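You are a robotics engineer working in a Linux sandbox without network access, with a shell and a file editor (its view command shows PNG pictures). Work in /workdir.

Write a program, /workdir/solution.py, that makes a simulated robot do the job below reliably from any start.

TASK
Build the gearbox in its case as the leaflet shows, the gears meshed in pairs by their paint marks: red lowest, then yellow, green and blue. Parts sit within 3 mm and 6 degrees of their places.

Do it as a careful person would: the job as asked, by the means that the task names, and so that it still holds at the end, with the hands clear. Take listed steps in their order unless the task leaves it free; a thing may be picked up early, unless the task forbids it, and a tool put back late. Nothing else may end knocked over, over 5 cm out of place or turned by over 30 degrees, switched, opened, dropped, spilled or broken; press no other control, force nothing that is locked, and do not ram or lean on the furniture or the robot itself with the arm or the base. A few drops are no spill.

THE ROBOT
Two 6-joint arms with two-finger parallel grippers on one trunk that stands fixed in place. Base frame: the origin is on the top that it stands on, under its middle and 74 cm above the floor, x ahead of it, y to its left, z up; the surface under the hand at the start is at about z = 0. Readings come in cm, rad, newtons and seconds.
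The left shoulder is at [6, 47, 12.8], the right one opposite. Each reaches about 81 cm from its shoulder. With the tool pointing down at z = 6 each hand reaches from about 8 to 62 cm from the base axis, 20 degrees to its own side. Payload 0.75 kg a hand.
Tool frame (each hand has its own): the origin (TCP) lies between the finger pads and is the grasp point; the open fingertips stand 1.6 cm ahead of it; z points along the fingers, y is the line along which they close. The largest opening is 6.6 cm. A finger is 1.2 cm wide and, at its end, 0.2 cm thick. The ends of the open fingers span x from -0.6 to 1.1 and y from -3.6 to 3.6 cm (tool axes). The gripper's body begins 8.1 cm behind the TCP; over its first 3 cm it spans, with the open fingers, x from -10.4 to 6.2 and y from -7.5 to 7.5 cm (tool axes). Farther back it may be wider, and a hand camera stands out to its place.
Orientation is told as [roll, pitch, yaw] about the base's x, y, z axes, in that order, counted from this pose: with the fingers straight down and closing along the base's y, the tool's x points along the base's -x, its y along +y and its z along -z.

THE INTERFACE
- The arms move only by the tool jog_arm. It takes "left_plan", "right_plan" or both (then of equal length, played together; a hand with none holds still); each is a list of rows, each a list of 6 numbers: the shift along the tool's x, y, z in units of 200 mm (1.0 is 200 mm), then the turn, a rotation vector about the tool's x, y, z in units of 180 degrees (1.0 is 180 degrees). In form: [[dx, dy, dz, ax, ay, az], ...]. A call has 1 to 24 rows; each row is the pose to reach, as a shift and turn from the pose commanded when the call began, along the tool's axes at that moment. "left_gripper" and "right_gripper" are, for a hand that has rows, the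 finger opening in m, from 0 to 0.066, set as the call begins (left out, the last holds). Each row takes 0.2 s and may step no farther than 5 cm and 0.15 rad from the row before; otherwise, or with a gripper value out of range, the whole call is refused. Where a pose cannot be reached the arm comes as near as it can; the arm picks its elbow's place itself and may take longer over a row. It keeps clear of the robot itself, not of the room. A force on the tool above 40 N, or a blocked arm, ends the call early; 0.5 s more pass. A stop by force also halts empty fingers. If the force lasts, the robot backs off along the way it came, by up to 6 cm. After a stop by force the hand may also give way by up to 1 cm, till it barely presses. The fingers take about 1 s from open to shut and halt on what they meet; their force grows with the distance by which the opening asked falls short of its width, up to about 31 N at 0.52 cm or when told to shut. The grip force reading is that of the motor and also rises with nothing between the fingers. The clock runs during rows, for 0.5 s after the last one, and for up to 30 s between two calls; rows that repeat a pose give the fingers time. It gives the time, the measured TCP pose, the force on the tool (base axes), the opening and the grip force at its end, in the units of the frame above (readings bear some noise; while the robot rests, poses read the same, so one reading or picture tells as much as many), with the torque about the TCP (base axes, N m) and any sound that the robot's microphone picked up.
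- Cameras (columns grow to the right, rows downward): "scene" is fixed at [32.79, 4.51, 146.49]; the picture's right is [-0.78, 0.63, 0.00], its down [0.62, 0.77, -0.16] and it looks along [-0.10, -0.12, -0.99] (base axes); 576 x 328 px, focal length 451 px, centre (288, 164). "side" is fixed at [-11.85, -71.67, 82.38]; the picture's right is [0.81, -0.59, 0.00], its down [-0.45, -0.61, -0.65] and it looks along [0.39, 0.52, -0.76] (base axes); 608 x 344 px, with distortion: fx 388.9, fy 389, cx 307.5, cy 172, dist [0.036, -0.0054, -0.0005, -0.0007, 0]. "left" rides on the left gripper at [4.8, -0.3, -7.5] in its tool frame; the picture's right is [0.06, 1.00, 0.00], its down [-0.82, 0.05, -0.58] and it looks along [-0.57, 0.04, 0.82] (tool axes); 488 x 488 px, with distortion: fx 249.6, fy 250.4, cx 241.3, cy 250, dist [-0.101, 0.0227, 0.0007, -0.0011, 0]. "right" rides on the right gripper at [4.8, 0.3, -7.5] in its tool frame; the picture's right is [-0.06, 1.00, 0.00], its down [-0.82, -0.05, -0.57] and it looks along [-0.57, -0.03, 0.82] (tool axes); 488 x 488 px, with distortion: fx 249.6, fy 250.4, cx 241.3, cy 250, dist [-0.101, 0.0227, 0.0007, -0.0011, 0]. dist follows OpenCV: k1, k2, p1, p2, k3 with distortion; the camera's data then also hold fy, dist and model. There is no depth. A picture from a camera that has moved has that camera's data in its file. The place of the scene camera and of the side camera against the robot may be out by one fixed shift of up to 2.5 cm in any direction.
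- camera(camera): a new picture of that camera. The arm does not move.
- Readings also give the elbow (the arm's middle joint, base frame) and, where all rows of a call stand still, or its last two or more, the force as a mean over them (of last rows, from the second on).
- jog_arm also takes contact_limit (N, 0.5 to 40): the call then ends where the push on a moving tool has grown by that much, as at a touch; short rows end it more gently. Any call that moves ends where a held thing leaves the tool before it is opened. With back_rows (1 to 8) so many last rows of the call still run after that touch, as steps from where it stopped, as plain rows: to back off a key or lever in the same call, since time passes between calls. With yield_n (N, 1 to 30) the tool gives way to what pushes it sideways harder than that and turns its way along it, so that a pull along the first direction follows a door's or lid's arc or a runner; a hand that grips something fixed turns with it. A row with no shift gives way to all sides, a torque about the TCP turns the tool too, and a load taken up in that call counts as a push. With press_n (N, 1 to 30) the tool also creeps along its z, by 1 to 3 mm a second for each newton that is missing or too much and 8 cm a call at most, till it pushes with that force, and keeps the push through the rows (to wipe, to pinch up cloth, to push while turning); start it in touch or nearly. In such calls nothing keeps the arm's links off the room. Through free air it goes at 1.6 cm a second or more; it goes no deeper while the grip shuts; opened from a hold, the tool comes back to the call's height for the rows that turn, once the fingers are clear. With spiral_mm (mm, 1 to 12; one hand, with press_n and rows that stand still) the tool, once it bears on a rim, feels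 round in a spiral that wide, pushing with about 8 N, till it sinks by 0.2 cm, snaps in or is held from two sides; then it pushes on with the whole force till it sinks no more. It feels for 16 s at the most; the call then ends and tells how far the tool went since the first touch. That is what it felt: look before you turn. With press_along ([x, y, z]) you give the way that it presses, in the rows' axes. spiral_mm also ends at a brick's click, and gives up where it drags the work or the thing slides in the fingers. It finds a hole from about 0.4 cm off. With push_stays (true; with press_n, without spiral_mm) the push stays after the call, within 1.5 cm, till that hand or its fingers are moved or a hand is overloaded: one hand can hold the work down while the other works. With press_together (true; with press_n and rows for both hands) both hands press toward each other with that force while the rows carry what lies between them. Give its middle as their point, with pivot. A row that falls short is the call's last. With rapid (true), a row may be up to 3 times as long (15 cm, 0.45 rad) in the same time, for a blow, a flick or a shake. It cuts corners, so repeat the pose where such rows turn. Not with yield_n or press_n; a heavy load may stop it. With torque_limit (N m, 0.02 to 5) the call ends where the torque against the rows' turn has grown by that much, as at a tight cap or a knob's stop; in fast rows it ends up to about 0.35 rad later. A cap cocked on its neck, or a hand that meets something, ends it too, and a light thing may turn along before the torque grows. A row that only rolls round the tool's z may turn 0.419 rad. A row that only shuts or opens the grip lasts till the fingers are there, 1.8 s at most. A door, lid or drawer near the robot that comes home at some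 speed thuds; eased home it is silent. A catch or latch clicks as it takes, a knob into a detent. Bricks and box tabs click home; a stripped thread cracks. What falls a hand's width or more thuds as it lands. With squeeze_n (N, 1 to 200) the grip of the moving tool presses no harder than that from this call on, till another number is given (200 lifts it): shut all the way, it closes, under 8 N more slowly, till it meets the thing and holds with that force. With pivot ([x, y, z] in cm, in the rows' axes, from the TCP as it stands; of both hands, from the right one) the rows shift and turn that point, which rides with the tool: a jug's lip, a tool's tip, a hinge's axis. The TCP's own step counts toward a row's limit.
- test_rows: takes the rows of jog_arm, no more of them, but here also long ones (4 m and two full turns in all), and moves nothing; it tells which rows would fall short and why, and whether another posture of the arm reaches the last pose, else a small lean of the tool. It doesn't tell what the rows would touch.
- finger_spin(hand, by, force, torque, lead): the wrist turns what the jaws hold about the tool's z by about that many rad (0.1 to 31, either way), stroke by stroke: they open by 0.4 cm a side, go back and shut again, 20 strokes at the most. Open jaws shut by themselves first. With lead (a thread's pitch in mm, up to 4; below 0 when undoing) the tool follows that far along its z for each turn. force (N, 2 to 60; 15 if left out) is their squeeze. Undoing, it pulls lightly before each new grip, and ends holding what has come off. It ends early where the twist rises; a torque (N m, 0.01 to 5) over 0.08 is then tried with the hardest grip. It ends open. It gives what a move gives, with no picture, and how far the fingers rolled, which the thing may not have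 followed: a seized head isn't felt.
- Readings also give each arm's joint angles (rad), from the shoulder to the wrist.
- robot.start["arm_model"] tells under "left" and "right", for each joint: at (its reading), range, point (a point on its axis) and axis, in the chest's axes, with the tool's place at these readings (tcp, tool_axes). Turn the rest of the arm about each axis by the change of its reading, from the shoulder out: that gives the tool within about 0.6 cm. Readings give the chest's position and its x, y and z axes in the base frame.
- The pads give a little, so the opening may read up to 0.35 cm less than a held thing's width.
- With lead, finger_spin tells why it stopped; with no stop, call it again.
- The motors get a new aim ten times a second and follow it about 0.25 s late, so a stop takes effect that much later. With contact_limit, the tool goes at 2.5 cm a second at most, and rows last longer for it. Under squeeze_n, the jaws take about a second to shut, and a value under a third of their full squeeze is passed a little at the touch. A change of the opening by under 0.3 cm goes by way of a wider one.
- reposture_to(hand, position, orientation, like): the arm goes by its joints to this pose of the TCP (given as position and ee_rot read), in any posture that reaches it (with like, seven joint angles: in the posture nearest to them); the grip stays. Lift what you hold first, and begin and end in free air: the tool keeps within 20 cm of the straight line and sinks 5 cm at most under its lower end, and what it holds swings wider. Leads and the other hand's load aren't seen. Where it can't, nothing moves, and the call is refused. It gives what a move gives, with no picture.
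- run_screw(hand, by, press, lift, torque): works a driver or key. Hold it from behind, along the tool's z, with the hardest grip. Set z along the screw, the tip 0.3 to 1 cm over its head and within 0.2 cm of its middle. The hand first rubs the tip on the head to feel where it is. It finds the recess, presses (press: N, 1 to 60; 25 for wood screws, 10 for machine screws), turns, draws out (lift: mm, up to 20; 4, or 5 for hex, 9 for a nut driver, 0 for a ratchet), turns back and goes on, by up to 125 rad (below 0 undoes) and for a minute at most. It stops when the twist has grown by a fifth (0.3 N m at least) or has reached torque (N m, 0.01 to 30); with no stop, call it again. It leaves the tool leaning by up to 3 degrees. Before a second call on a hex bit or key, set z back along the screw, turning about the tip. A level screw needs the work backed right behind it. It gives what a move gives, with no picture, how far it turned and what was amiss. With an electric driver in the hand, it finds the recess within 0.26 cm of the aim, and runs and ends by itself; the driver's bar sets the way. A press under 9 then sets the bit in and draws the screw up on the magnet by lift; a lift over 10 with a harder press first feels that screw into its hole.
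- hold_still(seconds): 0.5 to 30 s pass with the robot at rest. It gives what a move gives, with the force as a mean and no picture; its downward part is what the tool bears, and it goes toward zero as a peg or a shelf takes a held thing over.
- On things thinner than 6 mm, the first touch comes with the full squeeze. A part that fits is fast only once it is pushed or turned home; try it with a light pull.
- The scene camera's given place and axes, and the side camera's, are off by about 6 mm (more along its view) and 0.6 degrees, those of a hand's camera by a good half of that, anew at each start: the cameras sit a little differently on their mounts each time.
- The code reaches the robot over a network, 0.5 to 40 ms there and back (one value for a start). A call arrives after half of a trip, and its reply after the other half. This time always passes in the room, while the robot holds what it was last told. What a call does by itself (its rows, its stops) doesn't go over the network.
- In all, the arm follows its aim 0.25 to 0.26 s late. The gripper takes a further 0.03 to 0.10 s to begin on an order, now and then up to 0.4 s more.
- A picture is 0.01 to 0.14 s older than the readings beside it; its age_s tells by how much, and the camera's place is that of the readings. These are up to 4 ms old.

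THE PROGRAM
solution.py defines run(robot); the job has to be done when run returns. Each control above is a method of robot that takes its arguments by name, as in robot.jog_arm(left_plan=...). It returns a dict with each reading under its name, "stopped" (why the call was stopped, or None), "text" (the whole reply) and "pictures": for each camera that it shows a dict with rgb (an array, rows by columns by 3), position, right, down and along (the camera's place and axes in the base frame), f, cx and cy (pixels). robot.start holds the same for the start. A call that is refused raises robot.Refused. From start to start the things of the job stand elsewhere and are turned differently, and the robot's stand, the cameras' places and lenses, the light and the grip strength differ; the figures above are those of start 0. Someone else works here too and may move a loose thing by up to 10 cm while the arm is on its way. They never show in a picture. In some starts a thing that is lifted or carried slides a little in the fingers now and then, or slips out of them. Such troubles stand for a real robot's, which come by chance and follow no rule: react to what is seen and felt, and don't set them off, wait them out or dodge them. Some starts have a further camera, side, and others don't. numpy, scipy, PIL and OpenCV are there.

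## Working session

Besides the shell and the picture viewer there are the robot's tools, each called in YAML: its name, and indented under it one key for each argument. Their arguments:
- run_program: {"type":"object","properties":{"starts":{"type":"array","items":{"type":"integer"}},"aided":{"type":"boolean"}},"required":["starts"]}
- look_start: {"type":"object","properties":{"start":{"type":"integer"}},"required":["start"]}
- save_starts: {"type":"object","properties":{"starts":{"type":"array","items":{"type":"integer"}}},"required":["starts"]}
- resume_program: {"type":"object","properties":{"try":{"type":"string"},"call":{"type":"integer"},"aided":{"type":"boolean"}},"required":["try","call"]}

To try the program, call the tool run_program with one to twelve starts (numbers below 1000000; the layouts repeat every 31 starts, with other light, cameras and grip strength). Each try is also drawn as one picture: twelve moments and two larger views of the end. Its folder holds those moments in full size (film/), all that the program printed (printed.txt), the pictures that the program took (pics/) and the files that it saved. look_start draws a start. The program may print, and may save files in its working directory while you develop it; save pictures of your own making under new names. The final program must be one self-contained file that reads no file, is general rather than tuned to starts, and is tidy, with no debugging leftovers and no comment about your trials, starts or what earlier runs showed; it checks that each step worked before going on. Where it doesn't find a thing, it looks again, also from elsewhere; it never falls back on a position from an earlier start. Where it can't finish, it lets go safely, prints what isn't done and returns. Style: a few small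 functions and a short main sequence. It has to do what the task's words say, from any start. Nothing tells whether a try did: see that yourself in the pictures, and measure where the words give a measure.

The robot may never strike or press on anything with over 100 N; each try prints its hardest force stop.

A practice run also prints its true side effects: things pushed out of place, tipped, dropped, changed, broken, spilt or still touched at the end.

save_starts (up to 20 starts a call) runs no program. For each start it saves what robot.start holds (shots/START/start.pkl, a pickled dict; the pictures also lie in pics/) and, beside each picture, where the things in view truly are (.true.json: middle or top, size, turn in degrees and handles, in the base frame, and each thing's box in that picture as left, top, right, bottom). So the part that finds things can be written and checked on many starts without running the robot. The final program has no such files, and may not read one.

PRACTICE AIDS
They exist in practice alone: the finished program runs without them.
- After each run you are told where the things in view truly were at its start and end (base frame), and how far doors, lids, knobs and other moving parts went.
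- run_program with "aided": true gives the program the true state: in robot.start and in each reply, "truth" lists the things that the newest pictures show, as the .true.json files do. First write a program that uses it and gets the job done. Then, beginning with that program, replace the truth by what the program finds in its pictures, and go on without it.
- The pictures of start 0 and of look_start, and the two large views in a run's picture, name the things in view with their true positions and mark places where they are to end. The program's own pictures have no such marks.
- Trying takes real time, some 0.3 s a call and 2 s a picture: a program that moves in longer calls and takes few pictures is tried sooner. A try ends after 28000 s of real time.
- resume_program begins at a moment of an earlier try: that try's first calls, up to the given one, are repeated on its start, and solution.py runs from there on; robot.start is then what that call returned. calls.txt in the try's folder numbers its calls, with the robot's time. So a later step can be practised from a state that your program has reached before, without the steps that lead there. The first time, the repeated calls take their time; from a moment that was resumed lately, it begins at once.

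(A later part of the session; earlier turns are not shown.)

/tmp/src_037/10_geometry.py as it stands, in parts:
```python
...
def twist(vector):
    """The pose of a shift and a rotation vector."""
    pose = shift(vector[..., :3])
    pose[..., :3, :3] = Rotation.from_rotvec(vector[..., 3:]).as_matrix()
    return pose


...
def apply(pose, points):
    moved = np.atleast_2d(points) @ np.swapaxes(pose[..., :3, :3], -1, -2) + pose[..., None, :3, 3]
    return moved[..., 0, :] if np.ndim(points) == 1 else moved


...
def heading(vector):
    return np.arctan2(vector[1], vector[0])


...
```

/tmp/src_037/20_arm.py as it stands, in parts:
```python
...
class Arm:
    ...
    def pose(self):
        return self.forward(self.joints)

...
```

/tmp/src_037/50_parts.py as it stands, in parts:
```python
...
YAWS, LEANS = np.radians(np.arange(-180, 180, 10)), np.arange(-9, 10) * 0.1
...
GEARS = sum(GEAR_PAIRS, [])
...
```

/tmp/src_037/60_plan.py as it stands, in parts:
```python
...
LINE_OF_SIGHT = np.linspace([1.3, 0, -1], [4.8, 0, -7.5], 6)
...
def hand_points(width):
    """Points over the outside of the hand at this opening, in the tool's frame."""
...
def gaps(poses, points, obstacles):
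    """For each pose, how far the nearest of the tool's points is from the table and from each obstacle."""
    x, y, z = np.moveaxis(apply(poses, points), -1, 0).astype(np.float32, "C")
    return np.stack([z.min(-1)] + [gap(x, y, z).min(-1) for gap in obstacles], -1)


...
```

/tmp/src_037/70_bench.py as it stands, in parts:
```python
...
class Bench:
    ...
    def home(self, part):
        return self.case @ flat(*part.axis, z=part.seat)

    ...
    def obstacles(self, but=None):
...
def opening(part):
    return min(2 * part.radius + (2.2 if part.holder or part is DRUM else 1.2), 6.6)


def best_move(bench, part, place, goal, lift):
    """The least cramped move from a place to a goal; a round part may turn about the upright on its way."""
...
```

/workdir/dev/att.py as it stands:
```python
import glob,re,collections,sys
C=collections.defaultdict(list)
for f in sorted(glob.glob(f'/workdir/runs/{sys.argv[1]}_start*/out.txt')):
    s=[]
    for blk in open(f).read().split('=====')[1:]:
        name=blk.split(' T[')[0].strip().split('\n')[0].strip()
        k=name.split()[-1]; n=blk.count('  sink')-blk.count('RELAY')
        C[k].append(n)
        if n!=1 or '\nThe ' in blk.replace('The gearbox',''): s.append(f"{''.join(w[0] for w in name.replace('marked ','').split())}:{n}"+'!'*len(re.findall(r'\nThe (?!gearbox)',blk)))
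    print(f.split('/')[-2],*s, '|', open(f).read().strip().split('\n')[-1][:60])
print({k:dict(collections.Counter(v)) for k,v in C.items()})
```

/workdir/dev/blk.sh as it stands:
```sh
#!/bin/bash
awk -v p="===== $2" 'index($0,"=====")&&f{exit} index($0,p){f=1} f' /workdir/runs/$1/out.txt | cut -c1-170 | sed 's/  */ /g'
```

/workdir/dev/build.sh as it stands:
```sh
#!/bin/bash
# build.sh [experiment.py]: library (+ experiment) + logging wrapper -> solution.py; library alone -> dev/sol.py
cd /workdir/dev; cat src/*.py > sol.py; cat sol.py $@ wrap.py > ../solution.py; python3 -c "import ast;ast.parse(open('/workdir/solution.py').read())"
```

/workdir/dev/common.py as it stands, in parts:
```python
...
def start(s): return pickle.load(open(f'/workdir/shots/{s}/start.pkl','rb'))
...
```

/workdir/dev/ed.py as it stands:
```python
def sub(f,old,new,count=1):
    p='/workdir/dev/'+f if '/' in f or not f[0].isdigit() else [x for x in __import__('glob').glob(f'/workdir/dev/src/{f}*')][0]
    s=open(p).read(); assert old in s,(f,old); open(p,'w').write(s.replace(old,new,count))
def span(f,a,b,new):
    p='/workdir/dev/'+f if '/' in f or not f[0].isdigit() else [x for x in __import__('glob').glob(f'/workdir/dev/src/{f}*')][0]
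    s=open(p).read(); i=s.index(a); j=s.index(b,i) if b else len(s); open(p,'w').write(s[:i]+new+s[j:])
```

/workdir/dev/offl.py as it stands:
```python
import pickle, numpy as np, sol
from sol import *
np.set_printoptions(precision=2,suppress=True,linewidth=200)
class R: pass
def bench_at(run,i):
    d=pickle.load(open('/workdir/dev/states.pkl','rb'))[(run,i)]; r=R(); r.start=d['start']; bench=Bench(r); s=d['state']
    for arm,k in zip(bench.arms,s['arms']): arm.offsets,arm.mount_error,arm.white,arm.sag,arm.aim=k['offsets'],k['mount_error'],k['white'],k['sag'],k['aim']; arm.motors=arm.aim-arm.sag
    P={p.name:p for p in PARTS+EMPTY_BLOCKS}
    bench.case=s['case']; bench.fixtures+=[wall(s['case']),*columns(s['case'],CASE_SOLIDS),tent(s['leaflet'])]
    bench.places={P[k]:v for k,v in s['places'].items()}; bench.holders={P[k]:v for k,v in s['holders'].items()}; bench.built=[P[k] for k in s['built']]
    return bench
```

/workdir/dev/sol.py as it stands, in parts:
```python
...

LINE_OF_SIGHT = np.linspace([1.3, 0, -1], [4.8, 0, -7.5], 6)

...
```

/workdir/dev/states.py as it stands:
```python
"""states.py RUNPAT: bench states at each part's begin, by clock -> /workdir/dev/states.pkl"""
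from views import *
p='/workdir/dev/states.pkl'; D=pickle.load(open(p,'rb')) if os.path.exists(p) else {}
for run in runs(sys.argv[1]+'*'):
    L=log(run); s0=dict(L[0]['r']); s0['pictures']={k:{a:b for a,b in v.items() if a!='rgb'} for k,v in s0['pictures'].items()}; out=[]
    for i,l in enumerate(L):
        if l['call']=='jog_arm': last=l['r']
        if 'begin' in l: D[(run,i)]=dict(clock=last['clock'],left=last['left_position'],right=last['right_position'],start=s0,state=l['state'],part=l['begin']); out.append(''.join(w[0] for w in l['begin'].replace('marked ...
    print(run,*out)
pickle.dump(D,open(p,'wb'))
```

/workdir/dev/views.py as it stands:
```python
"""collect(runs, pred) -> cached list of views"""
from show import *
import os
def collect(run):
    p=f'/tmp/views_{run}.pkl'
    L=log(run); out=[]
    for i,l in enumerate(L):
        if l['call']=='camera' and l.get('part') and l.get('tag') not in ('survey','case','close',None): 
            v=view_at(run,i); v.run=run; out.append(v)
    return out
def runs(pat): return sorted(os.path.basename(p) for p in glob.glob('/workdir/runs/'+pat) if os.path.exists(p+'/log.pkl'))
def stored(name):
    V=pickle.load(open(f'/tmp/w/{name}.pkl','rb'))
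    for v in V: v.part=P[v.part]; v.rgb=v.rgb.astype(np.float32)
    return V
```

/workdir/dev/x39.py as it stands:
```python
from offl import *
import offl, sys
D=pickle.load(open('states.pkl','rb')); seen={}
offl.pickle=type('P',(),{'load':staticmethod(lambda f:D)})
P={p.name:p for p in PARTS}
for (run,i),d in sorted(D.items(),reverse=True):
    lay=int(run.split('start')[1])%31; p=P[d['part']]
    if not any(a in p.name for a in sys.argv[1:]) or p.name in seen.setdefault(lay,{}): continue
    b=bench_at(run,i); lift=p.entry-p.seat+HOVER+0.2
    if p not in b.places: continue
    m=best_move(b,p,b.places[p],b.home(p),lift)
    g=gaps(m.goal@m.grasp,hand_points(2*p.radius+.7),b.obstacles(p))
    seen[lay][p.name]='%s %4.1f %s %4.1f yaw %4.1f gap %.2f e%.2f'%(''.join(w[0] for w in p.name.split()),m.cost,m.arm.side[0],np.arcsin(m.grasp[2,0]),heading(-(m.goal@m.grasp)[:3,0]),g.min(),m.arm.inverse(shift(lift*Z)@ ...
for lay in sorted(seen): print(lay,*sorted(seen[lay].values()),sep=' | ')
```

run_program:
  starts: [202,203,217,218,219,220,222,223,224,225,226,227]
  aided: true

```text
start 202: the program ran to its end; ended at 1267 s after 759 calls; force stops 0; side effects: none; picture: runs/037_start202/film.png
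truly, at the start (base frame, cm): small ball bearing middle [34.7, 28.0, 0.6], turned -174.0 degrees; input shaft middle [51.3, 12.3, 7.0], turned -79.0 degrees; red marked input gear middle [31.5, 12.9, 0.9], turned -100.0 degrees; yellow marked input gear middle [17.1, 11.3, 0.9], turned -48.0 degrees; green marked input gear middle [36.8, 21.0, 0.9], turned 82.0 degrees; blue marked input gear middle [21.2, 27.0, 0.9], turned 59.0 degrees; small shaft washer middle [48.2, 42.2, 1.5], turned -93.0 degrees; large ball bearing middle [35.0, -36.4, 0.6], turned -49.0 degrees; output shaft middle [53.8, -19.9, 6.4], turned -68.0 degrees; red marked output gear middle [15.9, -20.1, 0.9], turned -58.0 degrees; yellow marked output gear middle [42.0, -27.7, 0.9], turned -145.0 degrees; green marked output gear middle [25.2, -12.2, 0.9], turned 99.0 degrees; blue marked output gear middle [42.4, -18.9, 0.9], turned 30.0 degrees; large shaft washer middle [48.0, -41.7, 1.5], turned -77.0 degrees; selector drum middle [66.7, 27.5, 5.1], turned 59.0 degrees; bearing plate middle [59.4, -34.2, 0.5], turned 104.0 degrees
truly, at the end (base frame, cm): small ball bearing middle [42.0, 2.2, 4.7], turned 157.0 degrees; input shaft middle [42.0, 2.2, 8.4], turned -93.0 degrees; red marked input gear middle [42.0, 2.2, 6.1], turned 178.0 degrees; yellow marked input gear middle [42.0, 2.2, 7.8], turned -16.0 degrees; green marked input gear middle [42.0, 2.2, 9.5], turned 66.0 degrees; blue marked input gear middle [42.0, 2.2, 11.2], turned 67.0 degrees; small shaft washer middle [42.0, 2.2, 12.1], turned 9.0 degrees; large ball bearing middle [42.0, -2.2, 4.7], turned -23.0 degrees; output shaft middle [42.0, -2.2, 7.8], turned -56.0 degrees; red marked output gear middle [42.0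, -2.2, 6.1], turned -95.0 degrees; yellow marked output gear middle [42.0, -2.2, 7.8], turned -119.0 degrees; green marked output gear middle [42.0, -2.2, 9.5], turned 88.0 degrees; blue marked output gear middle [42.0, -2.2, 11.2], turned 62.0 degrees; large shaft washer middle [42.0, -2.2, 12.1], turned 179.0 degrees; selector drum middle [47.6, 0.8, 8.2], turned 99.0 degrees; bearing plate middle [44.7, -0.1, 12.6], turned -90.0 degrees

start 203: the program ran to its end; ended at 756 s after 467 calls; force stops 0; side effects: none; picture: runs/037_start203/film.png
truly, at the start (base frame, cm): small ball bearing middle [18.6, 54.9, 0.6], turned -176.0 degrees; input shaft middle [38.1, 21.3, 7.0], turned -92.0 degrees; red marked input gear middle [27.3, 21.2, 0.9], turned -12.0 degrees; yellow marked input gear middle [10.1, 17.1, 0.9], turned -170.0 degrees; green marked input gear middle [19.9, 35.7, 0.9], turned -101.0 degrees; blue marked input gear middle [3.2, 31.6, 0.9], turned -7.0 degrees; small shaft washer middle [27.4, 43.4, 1.5], turned -96.0 degrees; large ball bearing middle [42.0, -39.6, 0.6], turned 85.0 degrees; output shaft middle [36.9, -6.4, 6.4], turned -85.0 degrees; red marked output gear middle [14.2, -18.9, 0.9], turned 49.0 degrees; yellow marked output gear middle [27.6, -25.2, 0.9], turned -106.0 degrees; green marked output gear middle [10.3, 7.1, 0.9], turned 33.0 degrees; blue marked output gear middle [22.7, -13.5, 0.9], turned 70.0 degrees; large shaft washer middle [32.0, -33.4, 1.5], turned -115.0 degrees; selector drum middle [29.7, 27.7, 5.1], turned -55.0 degrees; bearing plate middle [44.0, -27.6, 0.5], turned -79.0 degrees
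truly, at the end (base frame, cm): small ball bearing middle [27.0, 7.2, 4.7], turned 65.0 degrees; input shaft middle [27.0, 7.2, 8.4], turned -124.0 degrees; red marked input gear middle [27.3, 21.2, 0.9], turned -12.0 degrees; yellow marked input gear middle [10.1, 17.1, 0.9], turned -170.0 degrees; green marked input gear middle [19.9, 35.7, 0.9], turned -101.0 degrees; blue marked input gear middle [3.2, 31.6, 0.9], turned -7.0 degrees; small shaft washer middle [27.4, 43.4, 1.5], turned -96.0 degrees; large ball bearing middle [27.0, 2.8, 4.7], turned 143.0 degrees; output shaft middle [27.0, 2.8, 7.8], turned -76.0 degrees; red marked output gear middle [14.2, -18.9, 0.9], turned 49.0 degrees; yellow marked output gear middle [27.6, -25.2, 0.9], turned -106.0 degrees; green marked output gear middle [10.3, 7.1, 0.9], turned 33.0 degrees; blue marked output gear middle [22.7, -13.5, 0.9], turned 70.0 degrees; large shaft washer middle [32.0, -33.4, 1.5], turned -115.0 degrees; selector drum middle [29.7, 27.7, 5.1], turned -55.0 degrees; bearing plate middle [44.0, -27.6, 0.5], turned -79.0 degrees

start 217: the program ran to its end; ended at 1197 s after 709 calls; force stops 0; side effects: none; picture: runs/037_start217/film.png
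truly, at the start (base frame, cm): small ball bearing middle [20.1, 4.8, 0.6], turned 76.0 degrees; input shaft middle [40.7, 5.2, 7.0], turned -89.0 degrees; red marked input gear middle [19.2, -3.1, 0.9], turned -32.0 degrees; yellow marked input gear middle [18.2, 16.2, 0.9], turned -136.0 degrees; green marked input gear middle [25.7, 21.5, 0.9], turned 75.0 degrees; blue marked input gear middle [7.8, 21.5, 0.9], turned -61.0 degrees; small shaft washer middle [26.4, 32.8, 1.5], turned -92.0 degrees; large ball bearing middle [20.3, -54.0, 0.6], turned 87.0 degrees; output shaft middle [33.0, -28.9, 6.4], turned -89.0 degrees; red marked output gear middle [16.0, -34.8, 0.9], turned 20.0 degrees; yellow marked output gear middle [28.4, -39.9, 0.9], turned 45.0 degrees; green marked output gear middle [14.1, -23.5, 0.9], turned 168.0 degrees; blue marked output gear middle [24.2, -21.2, 0.9], turned 103.0 degrees; large shaft washer middle [42.3, -52.6, 1.5], turned -99.0 degrees; selector drum middle [32.7, 9.6, 5.1], turned 167.0 degrees; bearing plate middle [46.3, -38.0, 0.5], turned 122.0 degrees
truly, at the end (base frame, cm): small ball bearing middle [32.0, -7.8, 4.7], turned 67.0 degrees; input shaft middle [32.0, -7.8, 8.4], turned -106.0 degrees; red marked input gear middle [32.0, -7.8, 6.1], turned -67.0 degrees; yellow marked input gear middle [32.0, -7.8, 7.8], turned -93.0 degrees; green marked input gear middle [32.0, -7.8, 9.5], turned 101.0 degrees; blue marked input gear middle [32.0, -7.8, 11.2], turned -21.0 degrees; small shaft washer middle [32.0, -7.8, 12.1], turned -10.0 degrees; large ball bearing middle [32.0, -12.2, 4.7], turned -164.0 degrees; output shaft middle [32.0, -12.2, 7.8], turned -72.0 degrees; red marked output gear middle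 [32.0, -12.2, 6.1], turned -135.0 degrees; yellow marked output gear middle [32.0, -12.2, 7.8], turned 85.0 degrees; green marked output gear middle [32.0, -12.2, 9.5], turned 153.0 degrees; blue marked output gear middle [32.0, -12.2, 11.2], turned 161.0 degrees; large shaft washer middle [32.0, -12.1, 12.1], turned -1.0 degrees; selector drum middle [37.6, -9.2, 8.2], turned -90.0 degrees; bearing plate middle [34.7, -10.0, 12.6], turned -90.0 degrees

start 218: the program ran to its end; ended at 1262 s after 760 calls; force stops 0; side effects: none; picture: runs/037_start218/film.png
truly, at the start (base frame, cm): small ball bearing middle [30.7, 28.2, 0.6], turned -133.0 degrees; input shaft middle [46.7, 26.8, 7.0], turned -99.0 degrees; red marked input gear middle [21.8, 10.3, 0.9], turned -119.0 degrees; yellow marked input gear middle [12.5, 27.6, 0.9], turned -95.0 degrees; green marked input gear middle [38.9, 34.0, 0.9], turned -79.0 degrees; blue marked input gear middle [28.0, 35.3, 0.9], turned 171.0 degrees; small shaft washer middle [28.0, 46.3, 1.5], turned -97.0 degrees; large ball bearing middle [54.3, -35.3, 0.6], turned -167.0 degrees; output shaft middle [49.1, -18.9, 6.4], turned -88.0 degrees; red marked output gear middle [27.0, -28.1, 0.9], turned -165.0 degrees; yellow marked output gear middle [39.7, -26.2, 0.9], turned 67.0 degrees; green marked output gear middle [20.7, -4.2, 0.9], turned 16.0 degrees; blue marked output gear middle [43.1, -10.6, 0.9], turned -54.0 degrees; large shaft washer middle [28.7, -36.8, 1.5], turned -60.0 degrees; selector drum middle [21.4, 3.5, 5.1], turned 124.0 degrees; bearing plate middle [46.5, -46.6, 0.5], turned 1.0 degrees
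truly, at the end (base frame, cm): small ball bearing middle [37.0, 7.2, 4.7], turned -166.0 degrees; input shaft middle [37.0, 7.3, 8.4], turned -129.0 degrees; red marked input gear middle [37.0, 7.3, 6.1], turned -97.0 degrees; yellow marked input gear middle [37.0, 7.3, 7.8], turned -82.0 degrees; green marked input gear middle [37.0, 7.3, 9.5], turned -167.0 degrees; blue marked input gear middle [37.0, 7.4, 11.2], turned 141.0 degrees; small shaft washer middle [37.0, 7.4, 12.1], turned 177.0 degrees; output shaft middle [37.0, 2.9, 7.8], turned -54.0 degrees; red marked output gear middle [37.0, 2.9, 6.1], turned -169.0 degrees; yellow marked output gear middle [37.0, 2.9, 7.8], turned 93.0 degrees; green marked output gear middle [37.0, 2.9, 9.5], turned 13.0 degrees; blue marked output gear middle [37.0, 2.9, 11.2], turned -90.0 degrees; large shaft washer middle [37.0, 2.9, 12.1], turned -171.0 degrees; selector drum middle [42.6, 5.8, 8.2], turned 158.0 degrees; bearing plate middle [39.7, 5.1, 12.6], turned -91.0 degrees; washer rest middle [28.0, 46.3, 0.7], turned -97.0 degrees

start 219: the program ran to its end; ended at 1126 s after 673 calls; force stops 0; side effects: none; picture: runs/037_start219/film.png
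truly, at the start (base frame, cm): small ball bearing middle [29.1, 54.8, 0.6], turned 49.0 degrees; input shaft middle [41.9, 18.8, 7.0], turned -98.0 degrees; red marked input gear middle [23.3, 16.5, 0.9], turned 27.0 degrees; yellow marked input gear middle [20.2, 25.4, 0.9], turned 103.0 degrees; green marked input gear middle [32.7, 27.2, 0.9], turned -70.0 degrees; blue marked input gear middle [14.0, 33.2, 0.9], turned -53.0 degrees; small shaft washer middle [28.3, 41.9, 1.5], turned -102.0 degrees; large ball bearing middle [34.3, -42.9, 0.6], turned -152.0 degrees; output shaft middle [45.9, -8.9, 6.4], turned -90.0 degrees; red marked output gear middle [10.4, -6.4, 0.9], turned -5.0 degrees; yellow marked output gear middle [26.5, -22.1, 0.9], turned -79.0 degrees; green marked output gear middle [21.2, -13.4, 0.9], turned 112.0 degrees; blue marked output gear middle [33.0, -9.6, 0.9], turned -26.0 degrees; large shaft washer middle [34.0, -31.3, 1.5], turned -61.0 degrees; selector drum middle [27.7, 34.6, 5.1], turned 125.0 degrees; bearing plate middle [15.4, -30.0, 0.5], turned -165.0 degrees
truly, at the end (base frame, cm): small ball bearing middle [32.0, 7.2, 4.7], turned -34.0 degrees; input shaft middle [32.0, 7.2, 8.4], turned -124.0 degrees; red marked input gear middle [32.0, 7.2, 6.1], turned -56.0 degrees; yellow marked input gear middle [32.0, 7.2, 7.8], turned 94.0 degrees; green marked input gear middle [32.0, 7.2, 9.5], turned -138.0 degrees; blue marked input gear middle [32.0, 7.2, 11.2], turned 97.0 degrees; small shaft washer middle [32.0, 7.2, 12.1], turned -169.0 degrees; large ball bearing middle [32.0, 2.8, 4.7], turned -93.0 degrees; output shaft middle [32.0, 2.8, 7.8], turned -71.0 degrees; red marked output gear middle [32.0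, 2.8, 6.1], turned -51.0 degrees; yellow marked output gear middle [32.0, 2.8, 7.8], turned -56.0 degrees; green marked output gear middle [32.0, 2.8, 9.5], turned 114.0 degrees; blue marked output gear middle [32.0, 2.8, 11.2], turned -13.0 degrees; large shaft washer middle [32.0, 2.8, 12.1], turned -168.0 degrees; selector drum middle [37.6, 5.8, 8.2], turned 108.0 degrees; bearing plate middle [34.7, 5.0, 12.6], turned -90.0 degrees

start 220: the program ran to its end; ended at 1212 s after 713 calls; force stops 0; side effects: none; picture: runs/037_start220/film.png
truly, at the start (base frame, cm): small ball bearing middle [25.3, 11.9, 0.6], turned 147.0 degrees; input shaft middle [52.2, 21.1, 7.0], turned -79.0 degrees; red marked input gear middle [39.6, 27.4, 0.9], turned -135.0 degrees; yellow marked input gear middle [15.9, 14.4, 0.9], turned -110.0 degrees; green marked input gear middle [29.2, 34.6, 0.9], turned 1.0 degrees; blue marked input gear middle [22.0, 36.1, 0.9], turned -75.0 degrees; small shaft washer middle [38.1, 36.4, 1.5], turned -104.0 degrees; large ball bearing middle [45.1, -18.2, 0.6], turned 18.0 degrees; output shaft middle [54.7, -10.1, 6.4], turned -87.0 degrees; red marked output gear middle [17.2, -25.0, 0.9], turned 51.0 degrees; yellow marked output gear middle [33.6, -22.9, 0.9], turned -59.0 degrees; green marked output gear middle [22.5, -2.6, 0.9], turned -140.0 degrees; blue marked output gear middle [37.3, -10.7, 0.9], turned -22.0 degrees; large shaft washer middle [42.1, -25.7, 1.5], turned -90.0 degrees; selector drum middle [65.4, 49.6, 5.1], turned -77.0 degrees; bearing plate middle [68.9, -22.9, 0.5], turned 111.0 degrees
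truly, at the end (base frame, cm): small ball bearing middle [42.0, 12.2, 4.7], turned 157.0 degrees; input shaft middle [42.0, 12.2, 8.4], turned -126.0 degrees; red marked input gear middle [42.0, 12.3, 6.1], turned -141.0 degrees; yellow marked input gear middle [42.0, 12.2, 7.8], turned -96.0 degrees; green marked input gear middle [42.0, 12.3, 9.5], turned -55.0 degrees; blue marked input gear middle [42.0, 12.3, 11.2], turned -103.0 degrees; small shaft washer middle [42.0, 12.3, 12.1], turned 180.0 degrees; large ball bearing middle [42.0, 7.8, 4.7], turned 30.0 degrees; output shaft middle [42.0, 7.8, 7.8], turned -66.0 degrees; red marked output gear middle [42.0, 7.8, 6.1], turned -4.0 degrees; yellow marked output gear middle [42.0, 7.8, 7.8], turned 30.0 degrees; green marked output gear middle [42.0, 7.8, 9.5], turned -150.0 degrees; blue marked output gear middle [42.0, 7.8, 11.2], turned -55.0 degrees; large shaft washer middle [42.0, 7.8, 12.1], turned 170.0 degrees; selector drum middle [47.6, 10.8, 8.2], turned -63.0 degrees; bearing plate middle [44.7, 10.0, 12.6], turned -90.0 degrees

start 222: the program ran to its end; ended at 1223 s after 721 calls; force stops 0; side effects: none; picture: runs/037_start222/film.png
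truly, at the start (base frame, cm): small ball bearing middle [19.1, 36.9, 0.6], turned 98.0 degrees; input shaft middle [45.3, 26.4, 7.0], turned -72.0 degrees; red marked input gear middle [44.7, 16.4, 0.9], turned 37.0 degrees; yellow marked input gear middle [26.4, 13.4, 0.9], turned 137.0 degrees; green marked input gear middle [24.9, 24.9, 0.9], turned -117.0 degrees; blue marked input gear middle [9.6, 22.9, 0.9], turned -90.0 degrees; small shaft washer middle [38.0, 36.6, 1.5], turned -110.0 degrees; large ball bearing middle [19.7, -30.7, 0.6], turned 88.0 degrees; output shaft middle [48.8, -20.0, 6.4], turned -110.0 degrees; red marked output gear middle [18.2, -22.6, 0.9], turned -92.0 degrees; yellow marked output gear middle [30.5, -19.0, 0.9], turned -137.0 degrees; green marked output gear middle [21.9, 3.8, 0.9], turned -165.0 degrees; blue marked output gear middle [45.5, -3.1, 0.9], turned -89.0 degrees; large shaft washer middle [33.2, -33.8, 1.5], turned -102.0 degrees; selector drum middle [49.4, 46.9, 1.9], turned -6.0 degrees; bearing plate middle [48.0, -32.8, 0.5], turned -152.0 degrees
truly, at the end (base frame, cm): small ball bearing middle [37.0, 7.2, 4.7], turned 47.0 degrees; input shaft middle [37.0, 7.3, 8.4], turned -106.0 degrees; red marked input gear middle [37.0, 7.3, 6.1], turned 93.0 degrees; yellow marked input gear middle [37.0, 7.3, 7.8], turned 74.0 degrees; green marked input gear middle [37.0, 7.3, 9.5], turned -137.0 degrees; blue marked input gear middle [37.0, 7.3, 11.2], turned -77.0 degrees; small shaft washer middle [37.0, 7.3, 12.1], turned 179.0 degrees; large ball bearing middle [37.0, 2.8, 4.7], turned 97.0 degrees; output shaft middle [37.0, 2.9, 7.8], turned -78.0 degrees; red marked output gear middle [37.0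, 2.8, 6.1], turned -124.0 degrees; yellow marked output gear middle [37.0, 2.9, 7.8], turned -127.0 degrees; green marked output gear middle [37.0, 2.9, 9.5], turned -115.0 degrees; blue marked output gear middle [37.0, 2.9, 11.2], turned -124.0 degrees; large shaft washer middle [37.0, 2.9, 12.1], turned 180.0 degrees; selector drum middle [42.6, 5.8, 8.2], turned 173.0 degrees; bearing plate middle [39.7, 5.0, 12.6], turned -90.0 degrees

start 223: the program ran to its end; ended at 1139 s after 679 calls; force stops 0; side effects: none; picture: runs/037_start223/film.png
truly, at the start (base frame, cm): small ball bearing middle [25.1, 17.8, 0.6], turned 142.0 degrees; input shaft middle [47.9, 23.7, 7.0], turned -106.0 degrees; red marked input gear middle [37.0, 19.7, 0.9], turned -99.0 degrees; yellow marked input gear middle [29.5, 24.8, 0.9], turned -61.0 degrees; green marked input gear middle [34.3, 36.9, 0.9], turned 150.0 degrees; blue marked input gear middle [12.5, 32.8, 0.9], turned 91.0 degrees; small shaft washer middle [26.7, 32.2, 1.5], turned -103.0 degrees; large ball bearing middle [45.3, -28.3, 0.6], turned -145.0 degrees; output shaft middle [44.2, -16.3, 6.4], turned -102.0 degrees; red marked output gear middle [13.7, -16.3, 0.9], turned 112.0 degrees; yellow marked output gear middle [35.2, -23.5, 0.9], turned -126.0 degrees; green marked output gear middle [26.8, -0.8, 0.9], turned 157.0 degrees; blue marked output gear middle [32.4, -9.8, 0.9], turned 79.0 degrees; large shaft washer middle [36.9, -35.8, 1.5], turned -87.0 degrees; selector drum middle [60.9, 32.7, 5.1], turned 111.0 degrees; bearing plate middle [11.8, -31.6, 0.5], turned 18.0 degrees
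truly, at the end (base frame, cm): small ball bearing middle [37.0, 7.2, 4.7], turned 111.0 degrees; input shaft middle [37.0, 7.3, 8.4], turned -148.0 degrees; red marked input gear middle [37.0, 7.2, 6.1], turned -90.0 degrees; yellow marked input gear middle [37.0, 7.3, 7.8], turned -78.0 degrees; green marked input gear middle [37.0, 7.3, 9.5], turned 119.0 degrees; blue marked input gear middle [37.0, 7.3, 11.2], turned -114.0 degrees; small shaft washer middle [37.0, 7.3, 12.1], turned 179.0 degrees; large ball bearing middle [37.0, 2.8, 4.7], turned -105.0 degrees; output shaft middle [37.0, 2.8, 7.8], turned -79.0 degrees; red marked output gear middle [37.0, 2.8, 6.1], turned 71.0 degrees; yellow marked output gear middle [37.0, 2.8, 7.8], turned -113.0 degrees; green marked output gear middle [37.0, 2.9, 9.5], turned -126.0 degrees; blue marked output gear middle [37.0, 2.9, 11.2], turned 94.0 degrees; large shaft washer middle [37.0, 2.8, 12.1], turned 179.0 degrees; selector drum middle [42.6, 5.8, 8.2], turned 118.0 degrees; bearing plate middle [39.7, 5.0, 12.6], turned -91.0 degrees

start 224: the program ran to its end; ended at 1126 s after 682 calls; force stops 0; side effects: none; picture: runs/037_start224/film.png
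truly, at the start (base frame, cm): small ball bearing middle [17.7, 11.6, 0.6], turned -25.0 degrees; input shaft middle [45.9, 17.6, 7.0], turned -81.0 degrees; red marked input gear middle [24.5, 10.7, 0.9], turned -50.0 degrees; yellow marked input gear middle [32.1, 27.6, 0.9], turned -69.0 degrees; green marked input gear middle [43.1, 28.7, 0.9], turned -2.0 degrees; blue marked input gear middle [22.2, 35.6, 0.9], turned -171.0 degrees; small shaft washer middle [32.3, 41.0, 1.5], turned -71.0 degrees; large ball bearing middle [56.3, -28.3, 0.6], turned 170.0 degrees; output shaft middle [51.0, -18.2, 6.4], turned -87.0 degrees; red marked output gear middle [17.0, -14.8, 0.9], turned 132.0 degrees; yellow marked output gear middle [25.5, -26.7, 0.9], turned 138.0 degrees; green marked output gear middle [25.3, -2.8, 0.9], turned 128.0 degrees; blue marked output gear middle [40.0, -17.3, 0.9], turned 132.0 degrees; large shaft washer middle [33.3, -30.2, 1.5], turned -88.0 degrees; selector drum middle [11.2, 34.7, 5.1], turned -155.0 degrees; bearing plate middle [35.2, -47.3, 0.5], turned 87.0 degrees
truly, at the end (base frame, cm): small ball bearing middle [37.0, 7.2, 4.7], turned -23.0 degrees; input shaft middle [37.0, 7.2, 8.4], turned -107.0 degrees; red marked input gear middle [37.0, 7.2, 6.1], turned -132.0 degrees; yellow marked input gear middle [36.9, 7.2, 7.8], turned -96.0 degrees; green marked input gear middle [36.9, 7.2, 9.5], turned 25.0 degrees; blue marked input gear middle [36.9, 7.2, 11.2], turned 156.0 degrees; small shaft washer middle [36.9, 7.2, 12.1], turned -7.0 degrees; large ball bearing middle [37.0, 2.8, 4.7], turned -128.0 degrees; output shaft middle [37.0, 2.8, 7.8], turned -53.0 degrees; red marked output gear middle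 [37.0, 2.8, 6.1], turned 95.0 degrees; yellow marked output gear middle [37.0, 2.8, 7.8], turned -141.0 degrees; green marked output gear middle [37.0, 2.8, 9.5], turned -178.0 degrees; blue marked output gear middle [37.0, 2.8, 11.2], turned 157.0 degrees; large shaft washer middle [37.0, 2.8, 12.1], turned 157.0 degrees; selector drum middle [42.6, 5.8, 8.2], turned -40.0 degrees; bearing plate middle [39.7, 5.0, 12.6], turned -90.0 degrees

start 225: the program ran to its end; ended at 1432 s after 859 calls; force stops 0; side effects: none; picture: runs/037_start225/film.png
truly, at the start (base frame, cm): small ball bearing middle [21.4, 43.8, 0.6], turned 94.0 degrees; input shaft middle [50.9, 11.5, 7.0], turned -87.0 degrees; red marked input gear middle [39.2, 20.3, 0.9], turned -34.0 degrees; yellow marked input gear middle [34.2, 10.2, 0.9], turned 62.0 degrees; green marked input gear middle [35.1, 31.1, 0.9], turned 86.0 degrees; blue marked input gear middle [24.6, 30.0, 0.9], turned 147.0 degrees; small shaft washer middle [45.7, 40.3, 1.5], turned -90.0 degrees; large ball bearing middle [48.5, -47.3, 0.6], turned -146.0 degrees; output shaft middle [51.7, -12.8, 6.4], turned -109.0 degrees; red marked output gear middle [22.1, -34.6, 0.9], turned 88.0 degrees; yellow marked output gear middle [46.5, -25.2, 0.9], turned -55.0 degrees; green marked output gear middle [14.4, -11.2, 0.9], turned -32.0 degrees; blue marked output gear middle [37.9, -15.9, 0.9], turned 87.0 degrees; large shaft washer middle [30.3, -31.9, 1.5], turned -78.0 degrees; selector drum middle [16.5, 7.8, 5.1], turned -124.0 degrees; bearing plate middle [58.7, -26.3, 0.5], turned 22.0 degrees
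truly, at the end (base frame, cm): small ball bearing middle [42.0, 2.2, 4.7], turned -166.0 degrees; input shaft middle [42.0, 2.2, 8.4], turned -107.0 degrees; red marked input gear middle [42.0, 2.2, 6.1], turned -41.0 degrees; yellow marked input gear middle [42.0, 2.2, 7.8], turned 0.0 degrees; green marked input gear middle [42.0, 2.2, 9.5], turned 86.0 degrees; blue marked input gear middle [42.0, 2.2, 11.2], turned 144.0 degrees; small shaft washer middle [42.0, 2.2, 12.1], turned 12.0 degrees; large ball bearing middle [42.0, -2.2, 4.7], turned -86.0 degrees; output shaft middle [42.0, -2.2, 7.8], turned -111.0 degrees; red marked output gear middle [42.0, -2.2, 6.1], turned -22.0 degrees; yellow marked output gear middle [42.0, -2.2, 7.8], turned -29.0 degrees; green marked output gear middle [42.0, -2.2, 9.5], turned -62.0 degrees; blue marked output gear middle [42.0, -2.2, 11.2], turned 95.0 degrees; large shaft washer middle [42.0, -2.2, 12.1], turned 148.0 degrees; selector drum middle [47.6, 0.8, 8.2], turned -98.0 degrees; bearing plate middle [44.7, 0.0, 12.6], turned -90.0 degrees

start 226: the program ran to its end; ended at 1199 s after 709 calls; force stops 0; side effects: none; picture: runs/037_start226/film.png
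truly, at the start (base frame, cm): small ball bearing middle [36.4, 43.1, 0.6], turned 69.0 degrees; input shaft middle [41.1, 16.3, 7.0], turned -90.0 degrees; red marked input gear middle [24.0, 8.9, 0.9], turned -131.0 degrees; yellow marked input gear middle [18.0, -1.5, 0.9], turned 100.0 degrees; green marked input gear middle [27.0, 26.0, 0.9], turned -108.0 degrees; blue marked input gear middle [10.6, 22.2, 0.9], turned 136.0 degrees; small shaft washer middle [30.3, 35.0, 1.5], turned -66.0 degrees; large ball bearing middle [18.9, -46.1, 0.6], turned 84.0 degrees; output shaft middle [39.6, -25.4, 6.4], turned -100.0 degrees; red marked output gear middle [4.1, -28.9, 0.9], turned 44.0 degrees; yellow marked output gear middle [30.4, -34.4, 0.9], turned 93.0 degrees; green marked output gear middle [14.3, -16.2, 0.9], turned 133.0 degrees; blue marked output gear middle [17.6, -25.8, 0.9], turned 34.0 degrees; large shaft washer middle [35.0, -45.0, 1.5], turned -104.0 degrees; selector drum middle [14.4, 34.6, 5.1], turned 46.0 degrees; bearing plate middle [48.1, -43.0, 0.5], turned -94.0 degrees
truly, at the end (base frame, cm): small ball bearing middle [32.0, -2.8, 4.7], turned 7.0 degrees; input shaft middle [32.0, -2.7, 8.4], turned -110.0 degrees; red marked input gear middle [32.0, -2.8, 6.1], turned 169.0 degrees; yellow marked input gear middle [32.0, -2.7, 7.8], turned 56.0 degrees; green marked input gear middle [32.0, -2.7, 9.5], turned -96.0 degrees; blue marked input gear middle [32.0, -2.7, 11.2], turned 170.0 degrees; small shaft washer middle [32.0, -2.7, 12.1], turned -10.0 degrees; large ball bearing middle [32.0, -7.2, 4.7], turned 1.0 degrees; output shaft middle [32.0, -7.2, 7.8], turned -77.0 degrees; red marked output gear middle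 [32.0, -7.2, 6.1], turned -141.0 degrees; yellow marked output gear middle [32.0, -7.1, 7.8], turned 131.0 degrees; green marked output gear middle [32.0, -7.1, 9.5], turned 121.0 degrees; blue marked output gear middle [32.1, -7.1, 11.2], turned 43.0 degrees; large shaft washer middle [32.0, -7.2, 12.1], turned -1.0 degrees; selector drum middle [37.6, -4.2, 8.2], turned 149.0 degrees; bearing plate middle [34.7, -5.0, 12.6], turned -91.0 degrees

start 227: the program ran to its end; ended at 1138 s after 679 calls; force stops 0; side effects: none; picture: runs/037_start227/film.png
truly, at the start (base frame, cm): small ball bearing middle [20.3, 17.5, 0.6], turned -11.0 degrees; input shaft middle [50.9, 18.8, 7.0], turned -88.0 degrees; red marked input gear middle [28.5, 16.9, 0.9], turned -52.0 degrees; yellow marked input gear middle [35.8, 14.6, 0.9], turned -98.0 degrees; green marked input gear middle [29.0, 30.6, 0.9], turned 142.0 degrees; blue marked input gear middle [18.5, 39.8, 0.9], turned 137.0 degrees; small shaft washer middle [26.9, 39.5, 1.5], turned -74.0 degrees; large ball bearing middle [32.5, -45.4, 0.6], turned -167.0 degrees; output shaft middle [49.9, -21.9, 6.4], turned -101.0 degrees; red marked output gear middle [29.6, -30.6, 0.9], turned 9.0 degrees; yellow marked output gear middle [45.9, -32.6, 0.9], turned -77.0 degrees; green marked output gear middle [12.5, -6.6, 0.9], turned -131.0 degrees; blue marked output gear middle [38.4, -19.9, 0.9], turned 160.0 degrees; large shaft washer middle [48.7, -42.3, 1.5], turned -80.0 degrees; selector drum middle [56.7, 30.9, 5.1], turned -72.0 degrees; bearing plate middle [4.2, -24.1, 0.5], turned 37.0 degrees
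truly, at the end (base frame, cm): small ball bearing middle [37.0, 2.2, 4.7], turned -13.0 degrees; input shaft middle [37.0, 2.3, 8.4], turned -117.0 degrees; red marked input gear middle [37.0, 2.3, 6.1], turned -38.0 degrees; yellow marked input gear middle [37.0, 2.3, 7.8], turned -95.0 degrees; green marked input gear middle [36.9, 2.3, 9.5], turned 117.0 degrees; blue marked input gear middle [36.9, 2.3, 11.2], turned -117.0 degrees; small shaft washer middle [37.0, 2.3, 12.1], turned -9.0 degrees; large ball bearing middle [37.0, -2.2, 4.7], turned -109.0 degrees; output shaft middle [37.0, -2.1, 7.8], turned -72.0 degrees; red marked output gear middle [37.0, -2.1, 6.1], turned 3.0 degrees; yellow marked output gear middle [37.0, -2.1, 7.8], turned -13.0 degrees; green marked output gear middle [37.0, -2.1, 9.5], turned -140.0 degrees; blue marked output gear middle [36.9, -2.1, 11.2], turned 174.0 degrees; large shaft washer middle [37.0, -2.1, 12.1], turned 178.0 degrees; selector drum middle [42.6, 0.8, 8.2], turned -93.0 degrees; bearing plate middle [39.6, 0.0, 12.6], turned -91.0 degrees
```

```bash
cd /workdir/dev; python3 att.py 037; ./blk.sh 037_start203 "red marked input gear" | cut -c1-200 | head -30; python3 states.py 037 | grep 203
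```

```text
037_start202 lbb:1! is:1! | The gearbox is built.
037_start203 os:1! rig:0!!!!!! | The red marked input gear: it is no longer where it was.
037_start217 rog:1! | The gearbox is built.
037_start218 sbb:1! yog:1! | The gearbox is built.
037_start219 | The gearbox is built.
037_start220 | The gearbox is built.
037_start222 bp:1! | The gearbox is built.
037_start223 | The gearbox is built.
037_start224 big:1! | The gearbox is built.
037_start225 gig:1!! lsw:3! sd:2 | The gearbox is built.
037_start226 is:2 | The gearbox is built.
037_start227 gog:2 | The gearbox is built.
{'bearing': {1: 24}, 'shaft': {1: 23, 2: 1}, 'gear': {1: 87, 0: 1, 2: 1}, 'washer': {1: 21, 3: 1}, 'drum': {1: 10, 2: 1}, 'plate': {1: 11}}
[286 446s] ===== red marked input gear T[27.3, 21.2, 0.9] tilt 0 z[0.0, 1.7]
[286 446s] plan left lean -0.4 roll 0.8 cost 4.5 home
 see hover 0.97 [-0.1 -0.02 0.1 ] 
[292 458s] settle 1 [ 0.01 -0.21 0.19] T[27.3, 21.2, 0.9] tilt 0 z[0.0, 1.7]
 see hover 0.96 [-0.01 0. 0. ] 
[296 463s] settle 2 [ 0.07 -0.01 -0.09] T[27.3, 21.2, 0.9] tilt 0 z[0.0, 1.7]
 see hover 0.07 [-0.02 0.01 0.25] 
The red marked input gear: it is no longer where it was.
[322 499s] find rig at [26.77 20.85 0. ] 7 0.85 [26.88 20.97 -0.01] [0. 0. 1.] T[27.3, 21.2, 0.9] tilt 0 z[0.0, 1.7]
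[322 499s] plan left lean -0.4 roll 0.8 cost 4.5 home
 see hover 0.97 [-0.14 -0.01 0.13] 
[327 520s] settle 1 [-0.05 0.06 0.06] T[27.3, 21.2, 0.9] tilt 0 z[0.0, 1.7]
 see hover 0.94 [-0.02 -0. -0.03] 
[330 523s] settle 1 [ 0.03 -0.02 -0.01] T[27.3, 21.2, 0.9] tilt 0 z[0.0, 1.7]
 see hover 0.15 [0.24 0.48 0.07] 
The red marked input gear: it is no longer where it was.
[356 559s] find rig at [26.72 20.8 0. ] 7 0.84 [26.87 20.96 -0.01] [0. 0. 1.] T[27.3, 21.2, 0.9] tilt 0 z[0.0, 1.7]
[356 559s] plan left lean -0.4 roll 0.8 cost 4.5 home
 see hover 0.97 [-0.13 -0.02 0.13] 
[361 578s] settle 1 [ 0.01 0.04 -0.03] T[27.3, 21.2, 0.9] tilt 0 z[0.0, 1.7]
 see hover 0.95 [-0.02 0.01 -0.02] 
[364 581s] settle 1 [-0. -0.08 0.03] T[27.3, 21.2, 0.9] tilt 0 z[0.0, 1.7]
 see hover 0.34 [ 0.46 -0.06 -0.3 ] 
The red marked input gear: it is no longer where it was.
[390 618s] find rig at [26.6 20.77 0. ] 7 0.85 [26.88 20.96 -0.02] [0. 0. 1.] T[27.3, 21.2, 0.9] tilt 0 z[0.0, 1.7]
[390 618s] plan left lean -0.4 roll 0.8 cost 4.5 home
 see hover 0.97 [-0.12 0. 0.11] 
[395 636s] settle 1 [0.04 0.05 0.01] T[27.3, 21.2, 0.9] tilt 0 z[0.0, 1.7]
 see hover 0.95 [-0.04 -0.01 -0.01] 
[398 639s] settle 1 [ 0.01 -0.13 0.02] T[27.3, 21.2, 0.9] tilt 0 z[0.0, 1.7]
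037_start203 sbb:98 lbb:133 os:176 is:251 rig:286
037_start220 sbb:99 lbb:133 os:167 is:203 rig:240 rog:284 yog:325 yig:373 gig:412 gog:447 bog:479 big:510 ssw:542 lsw:577 sd:616 bp:653
```

```bash
cd /workdir/dev; python3 show.py 037_start203:289,293,297,365
```

```text
Traceback (most recent call last):
  File "/workdir/dev/show.py", line 25, in <module>
    v=view_at(run,int(i)); ims.append(draw(v)); lab.append(f'{run} {i} {v.tag}')
  File "/workdir/dev/show.py", line 8, in view_at
    L=_L[run]; l=L[i]; r=R(); r.start=L[0]['r']; s=l['kw']['camera']; a=S.Arm(r,s)
                                                   ~~~~~~~^^^^^^^^^^
KeyError: 'camera'
```

```bash
cd /workdir/dev; python3 show.py 037_start203:290,293,297,365
```

```text
(no output)
```

View /workdir/pics/a.png

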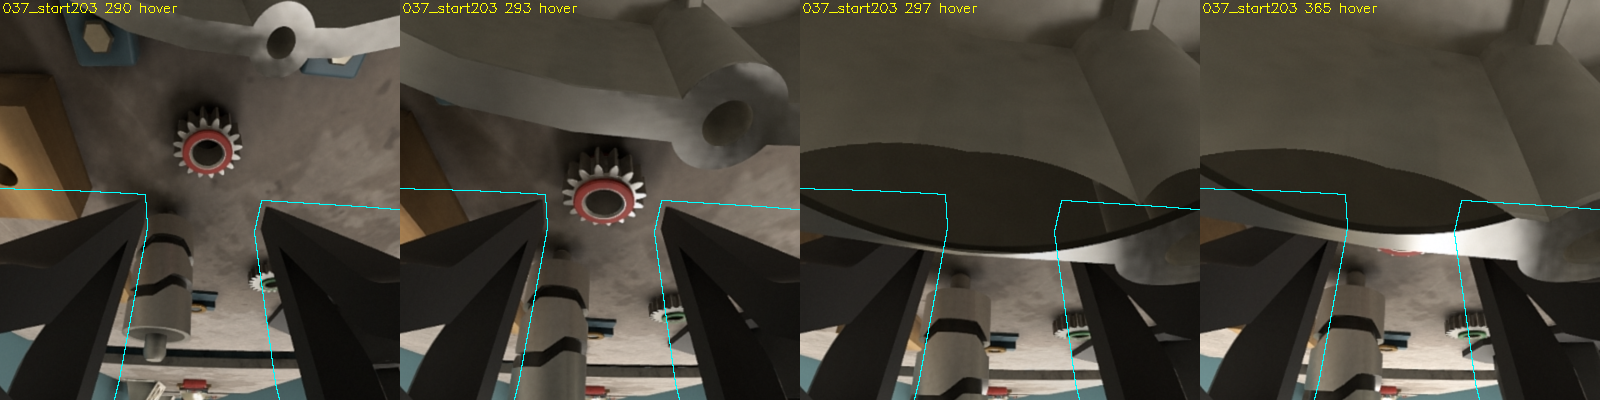

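```bash
cd /workdir/dev; python3 x39.py gear bearing washer shaft plate drum > /tmp/b0.txt; python3 - <<'E'
from ed import *
sub('60','[4.8, 0, -7.5], 6)','[4.8, 0, -7.5], 20)')
E
./build.sh spy.py; python3 x39.py gear bearing washer shaft plate drum > /tmp/b1.txt; python3 - <<'E'
for a,b in zip(open('/tmp/b0.txt'),open('/tmp/b1.txt')):
    a=a.strip().split(' | '); b=b.strip().split(' | ')
    for x,y in zip(a[1:],b[1:]):
        if abs(float(x.split()[1])-float(y.split()[1]))>0.25 or float(y.split()[1])>4.5: print(a[0],x,'->',y)
E
python3 - <<'E'
from offl import *
b=bench_at('037_start203',286); p=GEARS[0]; m=best_move(b,p,b.places[p],b.home(p),p.entry-p.seat+1.3); pose=m.start@m.grasp
print(m.cost,LEANS[m.lean],heading(-pose[:3,0]),gaps(pose,LINE_OF_SIGHT,b.obstacles(p))[1:].min(),gaps(pose,hand_points(opening(p)),b.obstacles(p)))
print(apply(pose,[4.8,0,-7.5]), m.arm.mount[:3,3], (m.arm.mount@twist(m.arm.mount_error))[:3,3])
E
```

```text
3 bp  inf l -0.9 yaw -0.0 gap 0.14 e1.53 -> bp  inf l -0.9 yaw -0.0 gap 0.14 e1.53
3 lsw  4.9 r  0.6 yaw -1.7 gap 0.60 e0.74 -> lsw  4.9 r  0.6 yaw -1.7 gap 0.60 e0.74
5 bmog  6.7 r -0.7 yaw  1.6 gap 0.60 e1.30 -> bmog  6.7 r -0.7 yaw  1.6 gap 0.60 e1.30
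8 bp  8.4 r -0.6 yaw  0.1 gap 0.25 e0.68 -> bp  8.4 r -0.6 yaw  0.1 gap 0.25 e0.68
8 sd  7.0 l  0.9 yaw  1.2 gap 0.14 e0.79 -> sd  7.0 l  0.9 yaw  1.2 gap 0.14 e0.79
14 sd  9.2 l  0.9 yaw  1.4 gap -0.03 e0.80 -> sd  9.2 l  0.9 yaw  1.4 gap -0.03 e0.80
14 ssw  4.6 l  0.5 yaw  2.4 gap 0.60 e0.77 -> ssw  4.6 l  0.5 yaw  2.4 gap 0.60 e0.77
16 bp 12.8 r -0.8 yaw  2.1 gap -0.10 e0.57 -> bp 12.8 r -0.8 yaw  2.1 gap -0.10 e0.57
16 sd  7.6 l -0.6 yaw -0.2 gap 0.13 e0.90 -> sd  7.6 l -0.6 yaw -0.2 gap 0.13 e0.90
17 rmig  4.5 l -0.4 yaw -1.6 gap 0.38 e1.66 -> rmig  5.0 l -0.6 yaw -1.6 gap 0.37 e1.84
18 sd  6.6 l  0.9 yaw  1.2 gap 0.13 e0.83 -> sd  6.6 l  0.9 yaw  1.2 gap 0.13 e0.83
20 sd  6.4 l  0.9 yaw  1.2 gap 0.32 e0.80 -> sd  6.4 l  0.9 yaw  1.2 gap 0.32 e0.80
22 sd  7.5 l -0.6 yaw -0.2 gap 0.14 e0.84 -> sd  7.5 l -0.6 yaw -0.2 gap 0.14 e0.84
23 rmig  4.6 l -0.6 yaw -1.6 gap 0.34 e1.13 -> rmig  4.6 l -0.6 yaw -1.6 gap 0.34 e1.13
23 sd  7.2 l -0.6 yaw -0.2 gap 0.15 e0.89 -> sd  7.2 l -0.6 yaw -0.2 gap 0.15 e0.89
24 sd  inf l -0.9 yaw  3.1 gap 2.37 e0.20 -> sd  inf l -0.9 yaw  3.1 gap 2.37 e0.20
25 sd  6.2 l  0.9 yaw  1.2 gap 0.24 e0.82 -> sd  6.2 l  0.9 yaw  1.2 gap 0.24 e0.82
26 sd  7.6 l -0.6 yaw -0.2 gap 0.09 e0.89 -> sd  7.6 l -0.6 yaw -0.2 gap 0.09 e0.89
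27 ssw  5.1 l  0.6 yaw  2.3 gap 0.60 e0.77 -> ssw  5.1 l  0.6 yaw  2.3 gap 0.60 e0.77
28 sd 11.8 l  0.9 yaw  1.4 gap -0.09 e0.78 -> sd 11.8 l  0.9 yaw  1.4 gap -0.09 e0.78
28 ssw  4.9 l  0.6 yaw  2.3 gap 0.60 e0.80 -> ssw  4.9 l  0.6 yaw  2.3 gap 0.60 e0.80
4.974370570600792 -0.6000000000000001 -0.01748095724420585 3.7097065448760986 [ 0.3  15.62 19.4  11.4  13.4  50.38 52.38  0.31  2.49  5.22  8.24  9.28 18.6  17.1   0.97  0.76 19.6  18.18  3.27  2.66 15.17 19.1   6.05 11.77 14.22 14.07 44.36 47.5  45.84 10.2  30.13 36.21  6.16
  5.86  9.5  25.07 11.81 13.39 45.89  0.69  1.99 43.6  40.86 45.19 14.5   5.18  8.99 10.22  5.93]
[18.26 21.1   5.52] [ 4.77 -0.27 -7.42] [ 4.76 -0.49 -7.15]
```

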